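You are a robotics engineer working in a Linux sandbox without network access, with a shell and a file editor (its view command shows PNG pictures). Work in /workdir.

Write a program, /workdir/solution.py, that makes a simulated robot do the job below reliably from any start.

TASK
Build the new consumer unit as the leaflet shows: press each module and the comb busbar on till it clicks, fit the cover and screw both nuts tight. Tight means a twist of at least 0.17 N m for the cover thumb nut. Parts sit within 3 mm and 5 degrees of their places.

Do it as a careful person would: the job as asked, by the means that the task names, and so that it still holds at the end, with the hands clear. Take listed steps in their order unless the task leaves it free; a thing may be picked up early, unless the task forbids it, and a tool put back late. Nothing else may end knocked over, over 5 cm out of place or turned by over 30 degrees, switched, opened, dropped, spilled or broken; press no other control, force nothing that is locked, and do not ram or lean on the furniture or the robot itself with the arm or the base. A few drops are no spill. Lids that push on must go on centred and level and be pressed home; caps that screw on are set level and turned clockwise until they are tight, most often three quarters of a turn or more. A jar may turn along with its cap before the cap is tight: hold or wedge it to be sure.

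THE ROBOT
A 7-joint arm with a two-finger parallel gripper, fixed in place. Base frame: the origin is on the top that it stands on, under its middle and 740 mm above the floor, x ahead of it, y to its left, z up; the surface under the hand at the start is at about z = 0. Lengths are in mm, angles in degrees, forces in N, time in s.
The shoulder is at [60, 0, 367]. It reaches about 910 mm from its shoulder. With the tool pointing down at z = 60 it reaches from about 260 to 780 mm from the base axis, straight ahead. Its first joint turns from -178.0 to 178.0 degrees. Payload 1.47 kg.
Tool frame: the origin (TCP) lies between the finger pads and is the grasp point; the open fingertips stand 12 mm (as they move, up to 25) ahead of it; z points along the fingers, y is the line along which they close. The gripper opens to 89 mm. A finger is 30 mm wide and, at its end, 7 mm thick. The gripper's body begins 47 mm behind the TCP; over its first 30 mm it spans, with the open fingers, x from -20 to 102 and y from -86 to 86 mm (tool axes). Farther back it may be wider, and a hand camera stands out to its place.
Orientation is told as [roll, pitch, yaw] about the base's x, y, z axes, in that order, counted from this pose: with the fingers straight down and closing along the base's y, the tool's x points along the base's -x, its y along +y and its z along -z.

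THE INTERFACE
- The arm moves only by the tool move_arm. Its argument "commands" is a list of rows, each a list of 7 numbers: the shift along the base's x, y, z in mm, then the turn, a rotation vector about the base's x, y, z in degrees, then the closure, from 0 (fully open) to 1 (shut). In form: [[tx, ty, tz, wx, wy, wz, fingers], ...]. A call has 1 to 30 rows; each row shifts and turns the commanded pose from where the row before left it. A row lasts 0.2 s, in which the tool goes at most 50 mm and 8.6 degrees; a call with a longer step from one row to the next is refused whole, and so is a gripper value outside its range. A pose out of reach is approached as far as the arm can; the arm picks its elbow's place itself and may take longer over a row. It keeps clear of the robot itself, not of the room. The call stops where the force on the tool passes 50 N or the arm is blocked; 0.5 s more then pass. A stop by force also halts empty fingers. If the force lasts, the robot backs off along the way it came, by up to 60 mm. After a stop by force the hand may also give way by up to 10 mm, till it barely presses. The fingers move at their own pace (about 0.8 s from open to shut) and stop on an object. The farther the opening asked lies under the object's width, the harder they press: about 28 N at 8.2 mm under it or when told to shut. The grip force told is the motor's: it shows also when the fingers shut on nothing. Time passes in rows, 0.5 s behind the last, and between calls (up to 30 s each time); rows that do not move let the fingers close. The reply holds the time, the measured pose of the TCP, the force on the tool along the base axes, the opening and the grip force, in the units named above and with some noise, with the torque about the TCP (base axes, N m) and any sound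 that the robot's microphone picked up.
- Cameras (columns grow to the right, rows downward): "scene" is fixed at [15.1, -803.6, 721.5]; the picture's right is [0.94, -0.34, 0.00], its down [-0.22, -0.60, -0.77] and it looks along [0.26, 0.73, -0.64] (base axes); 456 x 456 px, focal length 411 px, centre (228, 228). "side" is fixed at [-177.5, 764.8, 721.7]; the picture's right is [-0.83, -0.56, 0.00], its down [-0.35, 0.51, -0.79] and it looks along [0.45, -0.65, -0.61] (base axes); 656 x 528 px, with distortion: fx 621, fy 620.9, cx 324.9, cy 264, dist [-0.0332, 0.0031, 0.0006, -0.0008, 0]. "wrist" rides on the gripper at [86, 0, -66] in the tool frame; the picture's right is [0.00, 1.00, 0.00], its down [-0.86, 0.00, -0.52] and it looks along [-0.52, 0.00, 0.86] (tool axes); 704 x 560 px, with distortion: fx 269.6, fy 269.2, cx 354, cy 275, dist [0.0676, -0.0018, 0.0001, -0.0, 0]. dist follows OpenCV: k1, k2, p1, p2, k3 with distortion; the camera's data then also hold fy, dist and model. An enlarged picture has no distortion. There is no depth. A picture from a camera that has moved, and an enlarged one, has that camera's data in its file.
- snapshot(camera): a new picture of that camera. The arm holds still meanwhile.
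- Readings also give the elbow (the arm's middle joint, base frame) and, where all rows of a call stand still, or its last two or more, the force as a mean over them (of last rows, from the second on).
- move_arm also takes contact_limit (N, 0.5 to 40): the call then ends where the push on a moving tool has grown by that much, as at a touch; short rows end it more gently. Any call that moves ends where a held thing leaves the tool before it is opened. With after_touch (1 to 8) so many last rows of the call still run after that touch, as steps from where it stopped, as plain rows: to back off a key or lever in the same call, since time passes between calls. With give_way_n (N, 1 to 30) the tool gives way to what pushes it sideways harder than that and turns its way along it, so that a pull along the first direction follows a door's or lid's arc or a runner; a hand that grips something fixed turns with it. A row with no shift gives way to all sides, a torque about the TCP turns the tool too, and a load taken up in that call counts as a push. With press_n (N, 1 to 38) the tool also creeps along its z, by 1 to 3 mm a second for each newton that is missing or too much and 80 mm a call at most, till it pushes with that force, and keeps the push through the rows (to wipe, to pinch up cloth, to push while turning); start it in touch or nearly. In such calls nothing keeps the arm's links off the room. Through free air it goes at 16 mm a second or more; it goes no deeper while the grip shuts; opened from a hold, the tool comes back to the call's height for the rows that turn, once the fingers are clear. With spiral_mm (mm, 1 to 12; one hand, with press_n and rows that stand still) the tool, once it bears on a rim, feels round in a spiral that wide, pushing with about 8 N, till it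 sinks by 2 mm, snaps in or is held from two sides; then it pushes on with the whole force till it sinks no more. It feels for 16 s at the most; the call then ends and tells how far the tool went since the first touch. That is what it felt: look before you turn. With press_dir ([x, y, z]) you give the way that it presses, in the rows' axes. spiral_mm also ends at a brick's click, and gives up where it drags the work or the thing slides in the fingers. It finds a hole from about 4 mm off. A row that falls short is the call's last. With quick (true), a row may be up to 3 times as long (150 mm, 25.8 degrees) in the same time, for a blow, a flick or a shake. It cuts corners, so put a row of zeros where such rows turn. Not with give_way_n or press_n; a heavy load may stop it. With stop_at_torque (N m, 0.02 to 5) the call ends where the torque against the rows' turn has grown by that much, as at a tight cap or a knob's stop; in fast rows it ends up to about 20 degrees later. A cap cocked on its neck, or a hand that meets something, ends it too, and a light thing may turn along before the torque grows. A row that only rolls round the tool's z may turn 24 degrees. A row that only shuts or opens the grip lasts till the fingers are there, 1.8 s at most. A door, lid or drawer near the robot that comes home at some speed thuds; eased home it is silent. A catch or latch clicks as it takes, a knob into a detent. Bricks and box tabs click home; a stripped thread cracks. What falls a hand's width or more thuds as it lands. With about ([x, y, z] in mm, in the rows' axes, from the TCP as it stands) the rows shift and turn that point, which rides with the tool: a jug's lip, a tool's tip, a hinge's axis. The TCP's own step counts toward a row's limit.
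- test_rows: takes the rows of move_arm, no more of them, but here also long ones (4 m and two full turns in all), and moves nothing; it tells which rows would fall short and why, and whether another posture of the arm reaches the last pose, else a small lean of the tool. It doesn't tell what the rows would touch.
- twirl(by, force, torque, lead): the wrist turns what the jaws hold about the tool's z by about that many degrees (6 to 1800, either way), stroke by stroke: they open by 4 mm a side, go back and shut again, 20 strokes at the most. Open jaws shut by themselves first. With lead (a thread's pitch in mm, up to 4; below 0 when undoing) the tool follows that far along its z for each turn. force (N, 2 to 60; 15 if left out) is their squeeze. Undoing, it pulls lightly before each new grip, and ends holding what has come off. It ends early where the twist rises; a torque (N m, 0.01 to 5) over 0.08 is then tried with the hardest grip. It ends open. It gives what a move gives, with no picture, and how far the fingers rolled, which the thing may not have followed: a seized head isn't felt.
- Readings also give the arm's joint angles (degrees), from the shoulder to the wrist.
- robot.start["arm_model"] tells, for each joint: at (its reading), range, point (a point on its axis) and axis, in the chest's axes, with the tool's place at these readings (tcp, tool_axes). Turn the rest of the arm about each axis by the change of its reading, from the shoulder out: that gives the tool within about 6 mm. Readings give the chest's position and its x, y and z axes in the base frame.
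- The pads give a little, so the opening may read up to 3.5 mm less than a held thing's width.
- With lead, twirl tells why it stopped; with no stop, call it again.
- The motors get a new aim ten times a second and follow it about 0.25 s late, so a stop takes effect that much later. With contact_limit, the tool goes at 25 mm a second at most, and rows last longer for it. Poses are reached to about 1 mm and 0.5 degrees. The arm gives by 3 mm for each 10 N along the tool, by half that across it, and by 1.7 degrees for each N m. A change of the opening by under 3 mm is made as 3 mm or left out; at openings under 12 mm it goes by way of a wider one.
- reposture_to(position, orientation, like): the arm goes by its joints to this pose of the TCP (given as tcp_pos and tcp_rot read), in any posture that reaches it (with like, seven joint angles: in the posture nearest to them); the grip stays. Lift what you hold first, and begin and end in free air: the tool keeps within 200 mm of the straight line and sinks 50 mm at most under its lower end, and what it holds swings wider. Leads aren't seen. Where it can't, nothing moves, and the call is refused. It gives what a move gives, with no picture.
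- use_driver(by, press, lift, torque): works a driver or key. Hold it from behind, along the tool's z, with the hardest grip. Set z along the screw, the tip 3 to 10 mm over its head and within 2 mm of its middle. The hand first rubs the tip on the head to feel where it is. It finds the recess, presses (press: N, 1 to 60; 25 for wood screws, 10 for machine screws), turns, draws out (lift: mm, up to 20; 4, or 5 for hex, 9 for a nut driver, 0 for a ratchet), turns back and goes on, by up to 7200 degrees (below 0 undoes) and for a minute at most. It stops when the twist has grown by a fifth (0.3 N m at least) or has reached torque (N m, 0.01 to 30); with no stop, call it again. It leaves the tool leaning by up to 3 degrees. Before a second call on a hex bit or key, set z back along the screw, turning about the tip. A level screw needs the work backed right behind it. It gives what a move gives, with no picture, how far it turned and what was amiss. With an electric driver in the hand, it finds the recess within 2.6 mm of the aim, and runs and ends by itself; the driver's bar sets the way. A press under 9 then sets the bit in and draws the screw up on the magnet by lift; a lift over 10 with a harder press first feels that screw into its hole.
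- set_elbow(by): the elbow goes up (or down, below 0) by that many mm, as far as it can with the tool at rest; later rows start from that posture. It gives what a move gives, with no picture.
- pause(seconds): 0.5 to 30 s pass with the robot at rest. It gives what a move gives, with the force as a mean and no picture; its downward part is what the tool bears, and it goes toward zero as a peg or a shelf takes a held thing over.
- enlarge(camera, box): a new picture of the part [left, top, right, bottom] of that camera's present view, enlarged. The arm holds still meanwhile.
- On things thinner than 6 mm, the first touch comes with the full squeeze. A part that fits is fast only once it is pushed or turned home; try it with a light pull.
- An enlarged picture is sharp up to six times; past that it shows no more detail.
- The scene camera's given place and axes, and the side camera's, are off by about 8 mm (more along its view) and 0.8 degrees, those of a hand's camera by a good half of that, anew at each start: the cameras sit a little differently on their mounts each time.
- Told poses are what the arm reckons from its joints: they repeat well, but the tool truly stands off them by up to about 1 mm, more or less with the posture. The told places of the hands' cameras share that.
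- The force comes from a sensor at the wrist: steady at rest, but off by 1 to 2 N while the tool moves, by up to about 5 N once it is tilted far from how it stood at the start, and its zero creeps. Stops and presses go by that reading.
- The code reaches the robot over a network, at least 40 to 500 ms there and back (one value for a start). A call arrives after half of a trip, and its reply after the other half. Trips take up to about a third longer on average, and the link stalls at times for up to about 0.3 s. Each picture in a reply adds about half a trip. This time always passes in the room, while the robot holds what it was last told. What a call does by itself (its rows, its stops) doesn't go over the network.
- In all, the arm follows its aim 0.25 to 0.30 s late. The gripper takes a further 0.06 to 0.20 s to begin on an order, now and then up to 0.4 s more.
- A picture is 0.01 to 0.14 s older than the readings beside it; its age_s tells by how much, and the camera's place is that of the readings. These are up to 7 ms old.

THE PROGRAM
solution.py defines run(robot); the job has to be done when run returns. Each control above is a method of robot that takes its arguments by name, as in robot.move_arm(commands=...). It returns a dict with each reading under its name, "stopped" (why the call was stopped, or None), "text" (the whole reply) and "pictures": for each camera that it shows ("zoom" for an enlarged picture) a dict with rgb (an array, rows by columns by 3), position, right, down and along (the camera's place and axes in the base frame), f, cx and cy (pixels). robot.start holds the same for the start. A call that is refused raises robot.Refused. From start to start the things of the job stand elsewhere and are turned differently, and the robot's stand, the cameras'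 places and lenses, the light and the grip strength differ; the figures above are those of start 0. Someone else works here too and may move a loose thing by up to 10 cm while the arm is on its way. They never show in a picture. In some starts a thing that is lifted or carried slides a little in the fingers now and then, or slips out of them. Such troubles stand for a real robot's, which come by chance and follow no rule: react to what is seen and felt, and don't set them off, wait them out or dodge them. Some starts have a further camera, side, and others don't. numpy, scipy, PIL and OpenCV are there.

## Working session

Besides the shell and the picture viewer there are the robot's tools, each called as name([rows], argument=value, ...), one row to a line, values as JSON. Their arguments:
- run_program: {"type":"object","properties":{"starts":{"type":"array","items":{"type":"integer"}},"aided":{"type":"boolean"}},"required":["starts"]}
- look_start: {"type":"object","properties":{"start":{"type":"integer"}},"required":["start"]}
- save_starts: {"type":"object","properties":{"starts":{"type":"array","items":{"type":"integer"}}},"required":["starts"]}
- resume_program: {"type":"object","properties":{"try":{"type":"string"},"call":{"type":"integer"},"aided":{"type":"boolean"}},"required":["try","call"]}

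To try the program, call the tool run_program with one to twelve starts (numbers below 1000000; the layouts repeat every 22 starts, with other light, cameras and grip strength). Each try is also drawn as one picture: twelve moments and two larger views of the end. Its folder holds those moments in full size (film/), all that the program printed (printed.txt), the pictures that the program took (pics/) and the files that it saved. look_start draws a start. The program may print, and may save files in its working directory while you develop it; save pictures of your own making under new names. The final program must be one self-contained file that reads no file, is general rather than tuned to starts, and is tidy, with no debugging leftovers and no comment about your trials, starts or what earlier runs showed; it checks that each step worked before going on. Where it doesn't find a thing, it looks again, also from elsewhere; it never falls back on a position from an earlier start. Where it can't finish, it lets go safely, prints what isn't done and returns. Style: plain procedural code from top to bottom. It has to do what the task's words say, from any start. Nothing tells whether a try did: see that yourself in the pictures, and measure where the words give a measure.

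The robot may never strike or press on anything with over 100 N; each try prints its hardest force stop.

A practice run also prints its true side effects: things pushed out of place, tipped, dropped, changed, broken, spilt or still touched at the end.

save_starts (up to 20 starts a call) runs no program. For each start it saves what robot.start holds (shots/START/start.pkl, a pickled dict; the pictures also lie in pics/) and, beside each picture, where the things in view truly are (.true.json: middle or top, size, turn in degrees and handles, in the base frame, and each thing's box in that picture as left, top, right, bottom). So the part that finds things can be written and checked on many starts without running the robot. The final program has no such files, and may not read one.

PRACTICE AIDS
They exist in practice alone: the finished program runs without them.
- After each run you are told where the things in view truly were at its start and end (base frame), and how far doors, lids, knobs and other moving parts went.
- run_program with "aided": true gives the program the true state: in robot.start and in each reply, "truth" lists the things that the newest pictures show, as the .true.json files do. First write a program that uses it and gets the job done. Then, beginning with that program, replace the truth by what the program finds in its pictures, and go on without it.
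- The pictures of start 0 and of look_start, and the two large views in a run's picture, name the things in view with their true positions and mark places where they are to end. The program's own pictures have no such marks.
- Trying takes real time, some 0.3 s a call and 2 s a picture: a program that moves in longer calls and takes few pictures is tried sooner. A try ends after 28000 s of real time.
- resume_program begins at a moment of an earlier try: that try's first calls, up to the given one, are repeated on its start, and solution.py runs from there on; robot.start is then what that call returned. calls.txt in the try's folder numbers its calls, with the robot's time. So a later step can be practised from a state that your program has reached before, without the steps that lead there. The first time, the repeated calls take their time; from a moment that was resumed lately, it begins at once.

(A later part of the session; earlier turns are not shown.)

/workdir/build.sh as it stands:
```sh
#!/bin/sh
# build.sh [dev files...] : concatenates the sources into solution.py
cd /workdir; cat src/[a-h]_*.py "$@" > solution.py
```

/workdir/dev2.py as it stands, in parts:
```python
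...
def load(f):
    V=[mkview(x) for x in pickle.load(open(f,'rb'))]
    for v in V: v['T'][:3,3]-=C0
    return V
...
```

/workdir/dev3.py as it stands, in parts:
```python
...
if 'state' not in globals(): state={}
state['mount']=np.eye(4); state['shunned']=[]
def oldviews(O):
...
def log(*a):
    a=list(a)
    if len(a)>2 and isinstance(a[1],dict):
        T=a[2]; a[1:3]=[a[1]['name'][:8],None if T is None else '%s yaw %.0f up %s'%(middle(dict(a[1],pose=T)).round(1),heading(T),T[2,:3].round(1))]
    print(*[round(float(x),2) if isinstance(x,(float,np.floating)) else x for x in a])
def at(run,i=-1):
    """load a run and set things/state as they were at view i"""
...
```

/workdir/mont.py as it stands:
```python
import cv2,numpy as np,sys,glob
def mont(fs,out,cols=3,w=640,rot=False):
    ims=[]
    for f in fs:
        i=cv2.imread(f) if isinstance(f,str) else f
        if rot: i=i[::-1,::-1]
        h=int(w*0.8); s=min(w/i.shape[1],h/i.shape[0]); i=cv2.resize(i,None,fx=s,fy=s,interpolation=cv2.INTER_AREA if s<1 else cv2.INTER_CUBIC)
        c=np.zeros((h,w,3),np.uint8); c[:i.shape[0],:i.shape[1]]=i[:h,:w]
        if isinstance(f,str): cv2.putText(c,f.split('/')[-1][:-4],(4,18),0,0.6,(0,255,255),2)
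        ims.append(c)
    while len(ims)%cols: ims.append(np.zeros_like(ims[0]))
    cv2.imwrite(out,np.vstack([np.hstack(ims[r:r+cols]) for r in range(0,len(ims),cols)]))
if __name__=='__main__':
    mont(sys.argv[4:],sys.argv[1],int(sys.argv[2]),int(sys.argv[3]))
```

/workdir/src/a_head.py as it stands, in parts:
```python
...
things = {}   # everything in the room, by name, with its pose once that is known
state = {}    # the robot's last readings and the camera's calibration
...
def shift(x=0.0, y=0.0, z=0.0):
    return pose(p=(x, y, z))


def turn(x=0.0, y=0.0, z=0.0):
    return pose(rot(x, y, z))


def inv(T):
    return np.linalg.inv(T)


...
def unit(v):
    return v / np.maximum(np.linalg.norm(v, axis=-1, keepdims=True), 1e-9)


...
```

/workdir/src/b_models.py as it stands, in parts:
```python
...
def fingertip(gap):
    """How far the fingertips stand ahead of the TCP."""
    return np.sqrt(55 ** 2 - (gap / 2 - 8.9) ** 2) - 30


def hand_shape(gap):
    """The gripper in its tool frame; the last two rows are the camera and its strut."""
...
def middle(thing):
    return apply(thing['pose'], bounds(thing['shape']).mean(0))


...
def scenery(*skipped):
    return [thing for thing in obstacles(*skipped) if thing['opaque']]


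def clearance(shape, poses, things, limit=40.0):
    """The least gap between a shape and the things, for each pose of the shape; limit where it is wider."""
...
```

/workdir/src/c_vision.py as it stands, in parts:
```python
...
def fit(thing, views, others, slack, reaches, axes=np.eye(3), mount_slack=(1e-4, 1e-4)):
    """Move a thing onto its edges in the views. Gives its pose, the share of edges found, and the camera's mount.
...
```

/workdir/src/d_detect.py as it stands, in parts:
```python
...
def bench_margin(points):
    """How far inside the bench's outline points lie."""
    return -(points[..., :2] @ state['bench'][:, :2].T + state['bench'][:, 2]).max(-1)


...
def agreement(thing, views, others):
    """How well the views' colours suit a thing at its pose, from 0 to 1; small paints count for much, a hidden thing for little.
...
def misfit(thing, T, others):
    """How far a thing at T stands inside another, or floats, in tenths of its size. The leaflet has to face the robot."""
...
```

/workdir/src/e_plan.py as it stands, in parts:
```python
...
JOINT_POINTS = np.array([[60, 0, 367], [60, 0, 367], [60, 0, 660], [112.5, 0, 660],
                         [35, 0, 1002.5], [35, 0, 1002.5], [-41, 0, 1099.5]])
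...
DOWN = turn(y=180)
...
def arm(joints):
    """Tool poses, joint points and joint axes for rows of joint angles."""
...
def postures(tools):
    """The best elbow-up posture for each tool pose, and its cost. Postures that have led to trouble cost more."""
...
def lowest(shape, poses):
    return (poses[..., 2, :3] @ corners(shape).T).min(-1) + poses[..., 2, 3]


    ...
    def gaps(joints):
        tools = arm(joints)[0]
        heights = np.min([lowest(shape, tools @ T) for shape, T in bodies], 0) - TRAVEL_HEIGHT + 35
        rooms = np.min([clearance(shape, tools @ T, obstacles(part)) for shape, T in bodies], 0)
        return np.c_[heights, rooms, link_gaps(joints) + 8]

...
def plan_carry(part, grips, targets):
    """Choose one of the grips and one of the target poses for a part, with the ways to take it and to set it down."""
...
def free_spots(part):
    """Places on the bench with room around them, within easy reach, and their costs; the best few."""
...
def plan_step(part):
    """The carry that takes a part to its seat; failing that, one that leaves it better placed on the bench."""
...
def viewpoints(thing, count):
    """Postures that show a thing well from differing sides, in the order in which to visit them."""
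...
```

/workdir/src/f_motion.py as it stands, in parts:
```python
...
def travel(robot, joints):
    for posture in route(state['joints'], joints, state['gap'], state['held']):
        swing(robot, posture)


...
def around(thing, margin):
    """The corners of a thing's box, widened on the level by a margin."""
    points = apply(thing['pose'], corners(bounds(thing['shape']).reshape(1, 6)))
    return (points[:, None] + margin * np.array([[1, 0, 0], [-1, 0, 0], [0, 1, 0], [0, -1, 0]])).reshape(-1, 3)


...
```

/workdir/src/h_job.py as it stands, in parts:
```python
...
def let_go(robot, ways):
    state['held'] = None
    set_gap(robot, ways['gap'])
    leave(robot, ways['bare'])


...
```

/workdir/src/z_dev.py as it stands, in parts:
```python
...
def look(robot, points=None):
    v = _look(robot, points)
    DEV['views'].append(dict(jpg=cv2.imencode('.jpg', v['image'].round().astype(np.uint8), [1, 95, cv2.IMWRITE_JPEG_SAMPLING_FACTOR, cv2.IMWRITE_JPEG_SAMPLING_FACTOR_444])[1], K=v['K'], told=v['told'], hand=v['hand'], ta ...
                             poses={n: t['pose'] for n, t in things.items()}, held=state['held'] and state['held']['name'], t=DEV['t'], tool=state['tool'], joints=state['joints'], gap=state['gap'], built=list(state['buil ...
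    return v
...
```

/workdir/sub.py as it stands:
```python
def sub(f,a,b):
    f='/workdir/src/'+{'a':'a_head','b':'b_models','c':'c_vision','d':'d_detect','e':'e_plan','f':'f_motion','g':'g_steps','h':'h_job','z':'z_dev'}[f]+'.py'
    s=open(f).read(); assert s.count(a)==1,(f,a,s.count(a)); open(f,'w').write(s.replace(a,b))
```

View /workdir/v/a.png

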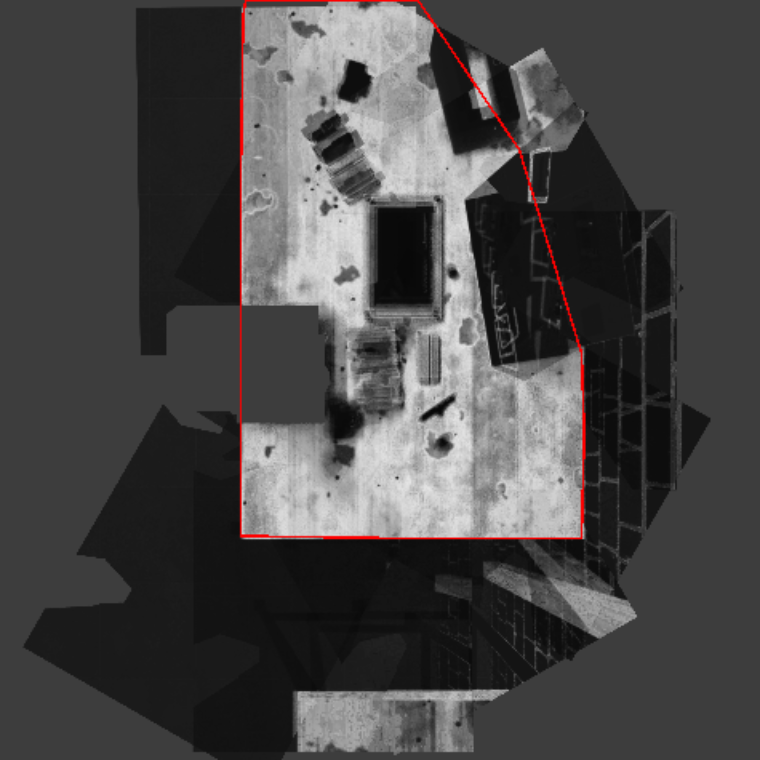

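```bash
cd /workdir && cat > mar.py <<'E'
from dev3 import *
from scipy.spatial import HalfspaceIntersection
for d in sorted(glob.glob('runs/02[3-9]*/o.pkl')+glob.glob('runs/033*/o.pkl')):
    o=pickle.load(open(d,'rb')); 
    if 'bench' not in o['state']: continue
    P=HalfspaceIntersection(o['state']['bench'],np.array([300.,0])).intersections
    r=cv2.minAreaRect(P.astype(np.float32)); B=cv2.boxPoints(r)
    print(d[5:-6],np.round(sorted(r[1])),round((r[2]+45)%90-45,1),B.min(0).round(),B.max(0).round(), round(ConvexHull(P).volume/np.prod(r[1]),2))
E
python mar.py
```

```text
023_start107 [ 860. 1403.] -0.6 [-109. -908.] [766. 505.] 0.96
023_start121 [ 858. 1348.] -0.3 [-102. -405.] [764. 948.] 0.85
023_start122 [ 864. 1401.] 0.9 [-118. -507.] [769. 909.] 0.97
023_start125 [ 858. 1398.] 0.0 [-100. -848.] [758. 550.] 0.96
023_start126 [ 858. 1404.] 0.0 [-100. -758.] [758. 646.] 0.99
023_start127 [ 858. 1404.] 0.0 [-148. -806.] [710. 598.] 0.99
023_start130 [ 856. 1398.] -0.5 [-105. -803.] [762. 602.] 0.98
023_start131 [ 860. 1396.] -1.0 [-118. -857.] [768. 555.] 0.97
024_start122 [ 867. 1397.] 0.5 [-113. -501.] [767. 904.] 0.97
024_start132 [ 852. 1440.] 0.0 [-100. -746.] [752. 694.] 0.98
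024_start133 [ 873. 1420.] -0.4 [-111. -866.] [773. 560.] 0.97
024_start134 [ 852. 1392.] 0.0 [-100. -746.] [752. 646.] 0.99
024_start135 [ 867. 1522.] -0.4 [-110. -723.] [768. 805.] 0.95
024_start136 [ 858. 1404.] 0.0 [-100. -752.] [758. 652.] 0.99
024_start137 [ 860. 1458.] -44.6 [ -606. -1073.] [1031.  569.] 0.95
024_start138 [ 861. 1403.] -0.3 [-104. -907.] [764. 501.] 0.97
025_start141 [ 855. 1440.] -0.3 [-103. -747.] [759. 698.] 0.98
025_start143 [ 864. 1350.] 0.0 [-106. -404.] [758. 946.] 0.87
025_start144 [ 858. 1390.] -0.3 [-102. -501.] [764. 895.] 0.97
025_start145 [ 852. 1344.] 0.0 [-100. -398.] [752. 946.] 0.95
025_start146 [ 862. 1423.] -0.4 [-152. -771.] [720. 658.] 0.99
025_start150 [ 857. 1336.] -45.0 [-286. -746.] [1265.  805.] 0.88
025_start151 [ 857. 1398.] 0.3 [-102. -899.] [763. 503.] 0.95
025_start160 [ 864. 1412.] -0.6 [-109. -912.] [770. 510.] 0.95Traceback (most recent call last):
  File "/workdir/mar.py", line 6, in <module>
    P=HalfspaceIntersection(o['state']['bench'],np.array([300.,0])).intersections
      ~~~~~~~~~~~~~~~~~~~~~^^^^^^^^^^^^^^^^^^^^^^^^^^^^^^^^^^^^^^^^
  File "scipy/spatial/_qhull.pyx", line 2879, in scipy.spatial._qhull.HalfspaceIntersection.__init__
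  File "scipy/spatial/_qhull.pyx", line 356, in scipy.spatial._qhull._Qhull.__init__
scipy.spatial._qhull.QhullError: QH6214 qhull input error: not enough points(1) to construct initial simplex (need 3)

While executing:  | qhull H 
Options selected for Qhull 2020.2.r 2020/08/31:
  run-id 1989559328  Halfspace  _pre-merge  _zero-centrum  _maxoutside  0
```

```bash
cd /workdir && sed -n '/===== blue/,/===== orange/p' runs/029_start193/log.txt | cut -c1-230 | grep -v 'sight\|lowered\| at \[\|press' | head -30; cat runs/030_start193/printed.txt | cut -c1-250 | head -60; grep -B3 -A3 "near the robot" runs/023_start125/log.txt | cut -c1-230
```

```text
[282 v55 564s] ===== blue breaker
[286 v57 570s] find blue bre [232.5 101.8  45.1] yaw -85 up [-0.  0.  1.] 0.71
[286 v57 570s] plan seat 45.00 65.00 [ 8.5  0.  72.2] [ 0.  0. -1.] [ 260.  -108.7   29.8]
[291 v58 580s] hover blue bre [232.5 102.   45.2] yaw -85 up [0. 0. 1.] 0.70 [0.1 0.2]
[299 v58 593s] grip 44.80 24.90 [-0.4, 0.5, 2.2]
[306 v58 606s] STOP move_arm stopped in row 1: the arm was blocked (arm near the robot's body); the commanded pose is now the measured one [346.4, -30.2, 182.5] 44.80
[306 v58 606s] TROUBLE blue breaker the arm stopped on its way (stopped in row 1: the arm was blocked (arm near the robot's body); the commanded pose is now the measured one)
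[308 v59 607s] in hand 0.85 [-0.4 -0.4 -0.2] [0.2 0.3 0.1]
[308 v59 607s] plan seat 45.00 65.00 [ 9.2  0.4 72.4] [ 0. -0. -1.] [ 260.  -108.7   29.8]
[315 v59 617s] STOP move_arm stopped in row 1: the arm was blocked (arm near the robot's body); the commanded pose is now the measured one [357.4, -90.0, 188.5] 44.80
[316 v59 618s] STOP move_arm stopped in row 1: the arm was blocked (arm near the robot's body); the commanded pose is now the measured one [357.4, -90.1, 188.4] 44.80
[317 v59 620s] STOP move_arm stopped in row 1: the arm was blocked (arm near the robot's body); the commanded pose is now the measured one [357.4, -90.1, 188.4] 44.80
[317 v59 620s] TROUBLE blue breaker the arm stopped on its way (stopped in row 1: the arm was blocked (arm near the robot's body); the commanded pose is now the measured one)
[319 v60 621s] in hand 0.86 [-0.   0.1  0.2] [ 0.  -0.1 -0. ]
[319 v60 621s] plan seat 45.00 65.00 [ 9.2  0.6 72.6] [ 0. -0. -1.] [ 260.  -108.7   29.8]
[323 v61 626s] in hand 0.89 [ 0.1 -0.5 -0.3] [0.1 0.2 0.1]
[328 v62 633s] in hand 0.89 [0.1 0.5 0.3] [-0.4 -0.2 -0.1]
[334 v63 639s] in hand 0.87 [ 0.2 -0.1 -0.4] [-0.  0. -0.]
[336 v63 641s] reach TOUCH 3.57
[339 v63 647s] SOUND ['heard: snap']
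[348 v65 661s] seated 0.96 [0.1 0.4 0.1] [ 0.   0.  -0.3]
[348 v65 661s] ===== orange breaker
from [-76.  25. 120. 155. 148. -43. -24.] goal [ -30.  -38.   -0.  174.    0.   44. -120.]
repo [-66.  16. 113. 153. 131. -39. -34.] -> [-64.  18. 113. 153. 130. -39. -32.] None
repo [-60.   8. 104. 154. 116. -30. -39.] -> [-58.  10. 103. 154. 113. -31. -36.] None
refused [-51.  -3.  89. 159.  94. -15. -52.] [403.  84. 171.] it found no way there; nothing moved
repo [-54.   3.  96. 156. 103. -23. -44.] -> [-54.   5.  96. 157. 101. -25. -42.] None
refused [-51.  -3.  89. 159.  94. -15. -52.] [403.  84. 171.] it found no way there; nothing moved
repo [-52.   0.  93. 158.  99. -19. -48.] -> [-52.   4.  93. 158.  95. -24. -45.] None
refused [-51.  -3.  89. 159.  94. -15. -52.] [403.  84. 171.] it found no way there; nothing moved
move [-51.  12.  90. 159.  87. -30. -50.] None
refused [-47. -16.  69. 161.  67.   8. -57.] [424.  44. 176.] it found no way there; nothing moved
refused [-49.  -2.  79. 160.  77. -11. -53.] [421.  68. 165.] it found no way there; nothing moved
refused [-50.   5.  85. 160.  82. -20. -52.] [414.  77. 166.] it found no way there; nothing moved
refused [-50.   9.  87. 159.  85. -25. -51.] [408.  81. 168.] it found no way there; nothing moved
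move [-52.  14.  88. 158.  86. -30. -54.] None
repo [-50.   5.  85. 160.  82. -20. -52.] -> [-51.  12.  86. 159.  84. -26. -56.] None
refused [-49.  -2.  79. 160.  77. -11. -53.] [421.  68. 165.] it found no way there; nothing moved
repo [-49.   2.  82. 160.  79. -16. -53.] -> [-51.   7.  84. 158.  84. -21. -59.] None
refused [-49.  -2.  79. 160.  77. -11. -53.] [421.  68. 165.] it found no way there; nothing moved
move [-56.   8.  88. 158.  84. -20. -64.] None
repo [-47. -16.  69. 161.  67.   8. -57.] -> [-44. -14.  65. 162.  64.   6. -55.] None
repo [-37. -22.  46. 164.  49.  23. -77.] -> [-38. -22.  47. 164.  50.  23. -78.] None
repo [ -33.  -28.   23.  168.   24.   37. -101.] -> [-30. -27.  20. 168.  22.  36. -99.] None
repo [ -30.  -38.   -0.  174.    0.   44. -120.] -> [ -30.  -38.   -1.  173.   -1.   44. -120.] None
[397 v83 632s] plan True 45.00 65.00 [ 8.5  0.  72.2] [ 0.  0. -1.] [ 309.2 -230.4   29.2]
[402 v84 642s] hover blanking [224.4  92.7  40.8] yaw -79 up [-0. -0.  1.] 0.63 [0.2 0.1]
[407 v84 652s] grip 44.80 24.40 [-1.5, 0.2, 3.3]
[414 v84 661s] STOP move_arm stopped in row 1: the arm was blocked (arm near the robot's body); the commanded pose is now the measured one [374.2, 55.0, 227.8] 44.80
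[414 v84 661s] TROUBLE blanking module the arm stopped on its way (stopped in row 1: the arm was blocked (arm near the robot's body); the commanded pose is now the measured one)
[416 v85 662s] in hand 0.94 [-1.2 -0.2 -0. ] [ 0.  -0.3 -0.1]
[416 v85 662s] plan True 45.00 65.00 [ 9.7  0.1 72. ] [ 0.  0. -1.] [ 309.2 -230.4   29.2]
[428 v86 679s] in hand 0.94 [ 0.3  0.2 -0. ] [ 0.  -0.1  0.1]
```

```bash
cd /workdir && cat > m3.py <<'E'
from dev3 import *
R=[[-51,-3,89,159,94,-15,-52],[-47,-16,69,161,67,8,-57],[-49,-2,79,160,77,-11,-53],[-50,5,85,160,82,-20,-52],[-50,9,87,159,85,-25,-51]]
A=[[-64,18,113,153,130,-39,-32],[-58,10,103,154,113,-31,-36],[-54,5,96,157,101,-25,-42],[-52,4,93,158,95,-24,-45],[-51,12,86,159,84,-26,-56],[-51,7,84,158,84,-21,-59],[-44,-14,65,162,64,6,-55],[-30,-38,-1,173,-1,44,-120],[-35,0,54,158,80,3,-18]]
for n,J in (('ref',R),('ok',A)):
    J=np.array(J,float); T,p,a=arm(J)
    for k in range(len(J)):
        d=lambda q: round(float(np.linalg.norm(q[:2]-(60,0))))
        print(n,J[k],'wrist',d(p[k,4]),round(p[k,4,2]),'+-',d(p[k,5]+60*a[k,5]),d(p[k,5]-60*a[k,5]),'p6',d(p[k,6]),'back',d(p[k,6]-100*a[k,6]),'tcp',T[k,:3,3].round())
E
python m3.py
```

```text
ref [-51.  -3.  89. 159.  94. -15. -52.] wrist 248 368 +- 303 192 p6 286 back 245 tcp [401.  79. 168.]
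ref [-47. -16.  69. 161.  67.   8. -57.] wrist 237 385 +- 289 188 p6 312 back 274 tcp [426.  46. 178.]
ref [-49.  -2.  79. 160.  77. -11. -53.] wrist 242 366 +- 298 188 p6 305 back 262 tcp [424.  65. 166.]
ref [-50.   5.  85. 160.  82. -20. -52.] wrist 242 363 +- 299 187 p6 295 back 252 tcp [411.  78. 163.]
ref [-50.   9.  87. 159.  85. -25. -51.] wrist 248 366 +- 304 192 p6 294 back 251 tcp [409.  83. 167.]
ok [-64.  18. 113. 153. 130. -39. -32.] wrist 272 422 +- 316 236 p6 240 back 223 tcp [304. 107. 187.]
ok [-58.  10. 103. 154. 113. -31. -36.] wrist 271 396 +- 322 224 p6 271 back 239 tcp [367.  99. 182.]
ok [-54.   5.  96. 157. 101. -25. -42.] wrist 258 377 +- 312 204 p6 280 back 242 tcp [389.  89. 174.]
ok [-52.   4.  93. 158.  95. -24. -45.] wrist 253 372 +- 308 197 p6 286 back 245 tcp [398.  87. 175.]
ok [-51.  12.  86. 159.  84. -26. -56.] wrist 248 364 +- 304 192 p6 294 back 252 tcp [408.  77. 161.]
ok [-51.   7.  84. 158.  84. -21. -59.] wrist 253 368 +- 308 197 p6 302 back 259 tcp [420.  72. 167.]
ok [-44. -14.  65. 162.  64.   6. -55.] wrist 232 382 +- 283 184 p6 309 back 271 tcp [424.  40. 175.]
ok [ -30.  -38.   -1.  173.   -1.   44. -120.] wrist 158 443 +- 168 170 p6 236 back 234 tcp [ 265. -122.  197.]
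ok [-35.   0.  54. 158.  80.   3. -18.] wrist 253 371 +- 308 198 p6 310 back 276 tcp [417.  57. 143.]
```

```bash
cd /workdir && cat >> m3.py <<'E'
print()
for n,J in (('ref',R),('ok',A+[[-76,25,120,155,148,-43,-24]])):
    J=np.array(J,float); T,p,a=arm(J)
    for k in range(len(J)):
        print(n,J[k],[round(float(min(np.linalg.norm(p[k,4]+t*u*a[k,5]-p[k,1]-s*w*a[k,1]) for s in (-1,1) for t in (-1,1)))) for w,u in((80,0),(60,60),(80,40),(100,60))])
# postures reached in runs
J=[]
for d in sorted(glob.glob('runs/02[89]*/o.pkl')+glob.glob('runs/033*/o.pkl')):
    J+=[v['joints'] for v in pickle.load(open(d,'rb'))['views']]
J=np.array(J); T,p,a=arm(J)
for w,u in((80,0),(60,60),(80,40),(100,60)):
    d=np.min([np.linalg.norm(p[:,4]+t*u*a[:,5]-p[:,1]-s*w*a[:,1],axis=1) for s in (-1,1) for t in (-1,1)],0)
    print(w,u,np.percentile(d,[0,.2,1,3,10]).round(), J[d.argmin()].round())
E
python m3.py | tail -20
```

```text
ref [-51.  -3.  89. 159.  94. -15. -52.] [168, 133, 131, 94]
ref [-47. -16.  69. 161.  67.   8. -57.] [165, 139, 136, 112]
ref [-49.  -2.  79. 160.  77. -11. -53.] [165, 133, 131, 98]
ref [-50.   5.  85. 160.  82. -20. -52.] [163, 130, 127, 92]
ref [-50.   9.  87. 159.  85. -25. -51.] [168, 134, 131, 95]
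ok [-64.  18. 113. 153. 130. -39. -32.] [207, 191, 185, 164]
ok [-58.  10. 103. 154. 113. -31. -36.] [196, 168, 165, 133]
ok [-54.   5.  96. 157. 101. -25. -42.] [178, 146, 143, 107]
ok [-52.   4.  93. 158.  95. -24. -45.] [173, 139, 136, 100]
ok [-51.  12.  86. 159.  84. -26. -56.] [168, 134, 132, 95]
ok [-51.   7.  84. 158.  84. -21. -59.] [173, 139, 137, 101]
ok [-44. -14.  65. 162.  64.   6. -55.] [163, 139, 137, 116]
ok [ -30.  -38.   -1.  173.   -1.   44. -120.] [191, 175, 179, 179]
ok [-35.   0.  54. 158.  80.   3. -18.] [194, 157, 161, 137]
ok [-76.  25. 120. 155. 148. -43. -24.] [203, 203, 194, 182]
80 0 [164. 173. 185. 195. 220.] [-90.  11. 112. 161. 102. -44. -15.]
60 60 [131. 150. 167. 180. 204.] [-90.  11. 112. 161. 102. -44. -15.]
80 40 [131. 156. 165. 181. 207.] [-90.  11. 112. 161. 102. -44. -15.]
100 60 [104. 129. 148. 178. 204.] [-90.  11. 112. 161. 102. -44. -15.]
```

```bash
cd /workdir && cp -r src old/src_033 && cat > ed.py <<'E'
from sub import sub
# 1 bench rectangle and margin
sub('d','''    """The outline of the widest stretch of wood on a map, as the equations of its sides."""''','''    """The rectangle round the widest stretch of wood on a map, as the equations of its sides."""''')
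sub('d','''    return ConvexHull(chart['grid'][labels == 1 + sizes[1:, cv2.CC_STAT_AREA].argmax()]).equations''',
'''    top = chart['grid'][labels == 1 + sizes[1:, cv2.CC_STAT_AREA].argmax()]
    return ConvexHull(cv2.boxPoints(cv2.minAreaRect(top))).equations''')
sub('d','''    """How far a thing at T stands inside another, or floats, in tenths of its size. The leaflet has to face the robot."""
    height, worst = lowest(thing['solid'], T), -clearance(thing['solid'], T, others)[0]
''','''    """How far a thing at T stands inside another, off the bench or in the air, in tenths of its size."""
    height, worst = lowest(thing['solid'], T), max(-clearance(thing['solid'], T, others)[0], 25 - bench_margin(T[:3, 3]))
''')
sub('d','''    elif T[:2, 2] @ T[:2, 3] > 0:
        return np.inf
''','''    elif T[:2, 2] @ T[:2, 3] > 0:
        return np.inf  # the leaflet has to face the robot
''')
# 2 doubt
sub('d','''def judge(thing, T,''','''def doubt(thing):
    """Grows with each time that the hand has gone for a thing near its pose in vain."""
    return sum(0.15 * np.exp(-(np.linalg.norm(middle(thing) - place) / 60) ** 2) for place in state['missed'])


def judge(thing, T,''')
sub('d','''    return np.sqrt(edges * agreement(trial, views, others)) / (1 + misfit(thing, trial['pose'], others) ** 3), trial['pose']''',
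'''    against = doubt(trial) + misfit(thing, trial['pose'], others) ** 3
    return np.sqrt(edges * agreement(trial, views, others)) / (1 + against), trial['pose']''')
sub('g',"shunned=[], closure=0.0,","shunned=[], missed=[], closure=0.0,")
sub('h',"    state.update(shunned=[], tried=[])","    state.update(shunned=[], tried=[], missed=[])")
sub('h','''        raise RuntimeError("it isn't where it was")''','''        state['missed'].append(middle(part))
        raise RuntimeError("it isn't where it was")''')
sub('h','''        let_go(robot, plan['pick'])
''','''        state['missed'].append(middle(part))
        let_go(robot, plan['pick'])
''')
sub('h','''    state['held'] = part
    leave''','''    state.update(held=part, missed=[])
    leave''')
# 5 shoulder
sub('e','''    """How far the forearm and the wrist's housings keep off everything in these postures."""''','''    """How far the forearm and the wrist's housings keep off everything, the robot's shoulder too, in these postures."""''')
sub('e','''    return np.minimum(gaps.reshape(len(centres), -1), np.array(centres)[:, :, 2] - 45).min(0)''',
'''    housings = [points[:, 5] + a * axes[:, 5] - points[:, 1] - b * axes[:, 1] for a in (-60, 60) for b in (-60, 60)]
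    heights, off_shoulder = np.array(centres)[:, :, 2] - 45, np.linalg.norm(housings, axis=2) - 135
    return np.vstack([gaps.reshape(len(centres), -1), heights, off_shoulder]).min(0)''')
E
python ed.py && sed -i "s/state\['mount'\]=np.eye(4); state\['shunned'\]=\[\]/state['mount']=np.eye(4); state['shunned']=[]; state['missed']=[]/" dev3.py && cat rt.py
```

```text
# rt.py RUN...: replan each laden travel and tell how high and how near the edge the part goes
from dev3 import *
H=[];t0=time.time()
for d in sorted(sum([glob.glob(f'runs/{p}*/o.pkl') for p in sys.argv[1:]],[])):
    d=d.split('/')[1]; V,t=at(d); out=''
    for i in range(1,len(V)):
        if V[i]['held'] and not V[i-1]['held']:
            for n in things: things[n]['pose']=V[i]['poses'].get(n)
            part=things[V[i]['held']]; part['in_hand']=inv(V[i]['tool'])@part['pose']
            t1=time.time()
            try: P=[V[i-1]['joints'],*route(V[i-1]['joints'],V[i]['joints'],V[i]['gap'],part)]
            except RuntimeError: out+=' NOWAY'; continue
            q=np.vstack([np.linspace(a,b,20) for a,b in zip(P,P[1:])]); T=arm(q)[0]@part['in_hand']
            z=lowest(part['solid'],T); m=bench_margin(T[:,:3,3]); ln=np.linalg.norm(np.diff(T[:,:3,3],axis=0),axis=1).sum()
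            H.append((z.max(),min(m[0],m[-1])-m.min(),m.min(),ln,ln/np.linalg.norm(T[0,:3,3]-T[-1,:3,3]),len(P)-1,time.time()-t1))
    if out: print(d,out)
H=np.array(H); print(len(H),'zmax, margin lost, margin, length, detour, legs, s'); print(np.percentile(H,[5,25,50,75,90,97,100],axis=0).round(1))
```

```bash
cd /workdir && cat > ed.py <<'E'
from sub import sub
sub('e','''    """A carry that leaves a part on a free spot of the bench: upright if it can be, else with its top away from the robot."""
    spots = free_spots(part)
    for rest in sorted(part['rests'], key=lambda T: -round(T[2, 2], 1)):
        if lowest(part['shape'], rest) < 1:
            targets = [(shift(*point) @ turn(z=yaw) @ rest, cost) for point, cost in spots for yaw in range(0, 360, 30)]
            plan = plan_carry(part, grips, [(T, cost - T[:2, 2] @ unit(T[:2, 3] - JOINT_POINTS[0, :2])) for T, cost in targets])
            if plan:
                return dict(plan, kind='aside')
    return None
''','''    """A carry that leaves a part on a free spot of the bench: upright if it can be, else with its top away from the robot.

    A part that sits askew in the hand may have to be let go just over the bench, or as it hangs.
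    """
    spots = free_spots(part)
    rests = [T for T in sorted(part['rests'], key=lambda T: -round(T[2, 2], 1)) if lowest(part['shape'], T) < 1]
    if state['held']:
        hanging = DOWN @ part['in_hand']
        low = min(lowest(part['solid'], hanging), lowest(hand_shape(part['width']), DOWN) - 3)
        rests += [shift(z=4) @ T for T in rests] + [shift(z=-low) @ hanging]
    for rest in rests:
        targets = [(shift(*point) @ turn(z=yaw) @ rest, cost) for point, cost in spots for yaw in range(0, 360, 30)]
        plan = plan_carry(part, grips, [(T, cost - T[:2, 2] @ unit(T[:2, 3] - JOINT_POINTS[0, :2])) for T, cost in targets])
        if plan:
            return dict(plan, kind='aside')
    return None
''')
sub('e','''    ways = {'posture': joints, 'tool': T}
''','''    ways, snug = {'posture': joints, 'tool': T}, min(1, clearance(hand_shape(width + 4), T, [resting], 3.0)[0] - 0.5)
''')
sub('e',"[resting], 3.0).min() > 1 and","[resting], 3.0).min() > snug and")
sub('h','''    """Raise unless pictures from two sides show the part on its seat."""
    part['pose'] = seat = things['unit']['pose'] @ part['seat']
    views = []
    for joints in viewpoints(part, 2):
        travel(robot, joints)
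        views.append(look(robot, around(part, 30)))
    part['pose'], edges, _ = fit(part, views, scenery(part), (3,) * 6, (5, 4, 3, 2, 1.5, 1, 1))
    off = inv(things['unit']['pose']) @ part['pose'] - part['seat']
    log('seated', edges, inv(seat) @ part['pose'])
    if edges < 0.45 or (np.abs(off[:3, 3]) > (2.8, 2.8, 3.8)).any() or np.linalg.norm(off[:3, 2]) > np.radians(4):
        raise RuntimeError("it doesn't sit in its place")
    part['pose'] = seat
''','''    """Raise unless pictures from two sides, or from more where those leave doubt, show the part on its seat."""
    part['pose'] = T = seat = things['unit']['pose'] @ part['seat']
    views = []
    for joints in viewpoints(part, 4):
        travel(robot, joints)
        views.append(look(robot, around(part, 30)))
        if len(views) > 1:
            T, edges, _ = fit(part, views, scenery(part), (3,) * 6, (5, 4, 3, 2, 1.5, 1, 1))
            off = inv(things['unit']['pose']) @ T - part['seat']
            log('seated', edges, inv(seat) @ T)
            if edges > 0.45 and (np.abs(off[:3, 3]) < (3, 3, 3.8)).all() and np.linalg.norm(off[:3, 2]) < np.radians(4.5):
                return
    part['pose'] = T
    raise RuntimeError("it doesn't sit in its place")
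''')
E
cat > held.py <<'E'
# held.py: is there always a plan for a part that has moved in the fingers?
from dev3 import *
V,t=at('033_start208',14); rng=np.random.default_rng(1); state['joints']=np.array([0,5,0,115,0,60,0.])
for name in sys.argv[1:]:
    p=things[name]; G=p['grips']; res=[]; t0=time.time()
    ok=np.flatnonzero(G['cost']<np.percentile(G['cost'],60))
    for i in rng.choice(ok,25):
        pads=shift(z=fingertip(G['width'][i])-10)
        H=pads@shift(rng.normal(0,3),rng.normal(0,.7),rng.uniform(-3,8))@turn(rng.normal(0,2),rng.normal(0,12),rng.normal(0,2))@inv(pads)@inv(G['tool'][i])
        state['held']=p; p.update(in_hand=H,width=G['width'][i],seating=G['seating'][i],pose=arm(state['joints'][None])[0][0]@H)
        try: pl=plan_step(p); res.append(pl['kind'][0]+('%.0f'%lowest(p['solid'],pl['target']) if pl['kind']=='aside' else ''))
        except LookupError: res.append('NONE')
    print(name,*res,'%.0fs'%(time.time()-t0))
    state['held']=None; p['pose']=V[14]['poses'][name]
E
python held.py busbar 'left nut' 'blue breaker'; python ed.py; python held.py busbar 'left nut' 'blue breaker' isolator cover
```

```text
busbar NONE NONE NONE NONE NONE NONE NONE a0 a0 NONE a-0 NONE NONE NONE a0 NONE NONE NONE a0 a-0 a-0 NONE NONE NONE a0 3s
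left nut a0 NONE a0 NONE NONE NONE NONE a0 NONE a0 NONE NONE a0 NONE NONE a0 NONE NONE a0 a0 NONE NONE NONE NONE NONE 1s
blue breaker a0 a0 a0 a0 a0 a0 a0 a0 a0 a0 a0 a0 a0 a0 a0 a0 a0 a0 a0 a0 a0 a0 a0 a0 a0 2s
busbar a0 a4 a0 a-0 a0 a0 a5 a0 a0 a0 a-0 a0 a0 a17 a0 a0 a0 a-0 a0 a-0 a-0 a0 a4 a0 a0 3s
left nut a0 a0 a0 a0 a0 a2 a0 a0 a4 a0 a6 a0 a0 a9 a2 a0 a10 a-0 a0 a0 a-0 a0 a-0 a4 a5 3s
blue breaker a0 a0 a0 a0 a0 a0 a0 a0 a0 a0 a0 a0 a0 a0 a0 a0 a0 a0 a0 a0 a0 a0 a0 a0 a0 3s
isolator a0 a0 a0 a0 a0 a0 a0 a0 a0 a0 a0 a0 a0 a0 a0 a0 a0 a0 a0 a0 a0 a0 a0 a0 a0 3s
cover s a0 s a0 s s a0 s s a0 s s s s a0 a0 s a0 s s a0 s s s s 2s
```

```bash
cd /workdir && grep -n "snug\|hanging\|missed\|off_shoulder\|minAreaRect\|viewpoints(part, 4)" src/*.py | cut -c1-150
timeout 500 python rt.py 029 033
```

```text
src/d_detect.py:75:    return ConvexHull(cv2.boxPoints(cv2.minAreaRect(top))).equations
src/d_detect.py:195:    return sum(0.15 * np.exp(-(np.linalg.norm(middle(thing) - place) / 60) ** 2) for place in state['missed'])
src/e_plan.py:69:    heights, off_shoulder = np.array(centres)[:, :, 2] - 45, np.linalg.norm(housings, axis=2) - 135
src/e_plan.py:70:    return np.vstack([gaps.reshape(len(centres), -1), heights, off_shoulder]).min(0)
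src/e_plan.py:224:    ways, snug = {'posture': joints, 'tool': T}, min(1, clearance(hand_shape(width + 4), T, [resting], 3.0)[0] - 0.5)
src/e_plan.py:235:                and clearance(hand_shape(gap), tools, [resting], 3.0).min() > snug and lowest(hand_shape(gap), T) > 1]
src/e_plan.py:314:        hanging = DOWN @ part['in_hand']
src/e_plan.py:315:        low = min(lowest(part['solid'], hanging), lowest(hand_shape(part['width']), DOWN) - 3)
src/e_plan.py:316:        rests += [shift(z=4) @ T for T in rests] + [shift(z=-low) @ hanging]
src/g_steps.py:10:    state.update(held=None, heard='', built=['unit'], shunned=[], missed=[], closure=0.0,
src/h_job.py:6:    for joints, margin in zip(viewpoints(part, 4), (60, 60, 130, 130)):
src/h_job.py:90:        state['missed'].append(middle(part))
src/h_job.py:109:        state['missed'].append(middle(part))
src/h_job.py:112:    state.update(held=part, missed=[])
src/h_job.py:238:    for joints in viewpoints(part, 4):
src/h_job.py:283:    state.update(shunned=[], tried=[], missed=[])
150 zmax, margin lost, margin, length, detour, legs, s
[[119.5   0.  155.1 102.7   1.    1.5   0.1]
 [120.3   0.  196.1 234.9   1.    2.    0.2]
 [121.6   0.  241.9 350.8   1.    3.    0.5]
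 [127.6   0.  296.7 474.7   1.1   4.    0.8]
 [137.5  13.7 342.6 580.5   1.9   8.    1.7]
 [138.6  82.  356.2 762.5   3.1   9.    2. ]
 [163.  176.6 409.4 914.8  19.5  13.    3.4]]
```

```bash
cd /workdir && timeout 570 python stock.py 033 029_start187 029_start193 029_start194 025_start150 2>&1 | cut -c1-220
```

```text
start150 [0.72] z-0.2 y-135.47  co67 is54 ea65 pu55!9 bl54 or56 ye50 gr53 bl55 bl69 bu70 le63 ri65 121s
start187 [0.76] z0.2 y-90.08  co70 is56 ea46 pu55 bl52 or56 ye52 gr59 bl59 bl70 bu63 le61 ri58 146s
start193 [0.8] z0.7 y-90.09  co79 is56 ea60 pu60 bl54 or57 ye50 gr60 bl43 bl67 bu73 le58 ri49 131s
start194 [0.74] z0.5 y-135.06  co70 is59 ea69 pu57 bl62 or59 ye54 gr58 bl64 bl71 bu74 le64 ri56 118s
```

```bash
cd /workdir && timeout 300 python stock.py 033_start205 2>&1 | cut -c1-220; ./build.sh src/z_dev.py && python -c "import solution" && echo ok
```

```text
start205 [0.74] z1.0 y-89.64  co76 is72 ea64 pu55 bl53 or58 ye52 gr59 bl40 bl75 bu60 le66 ri52 108s
ok
```

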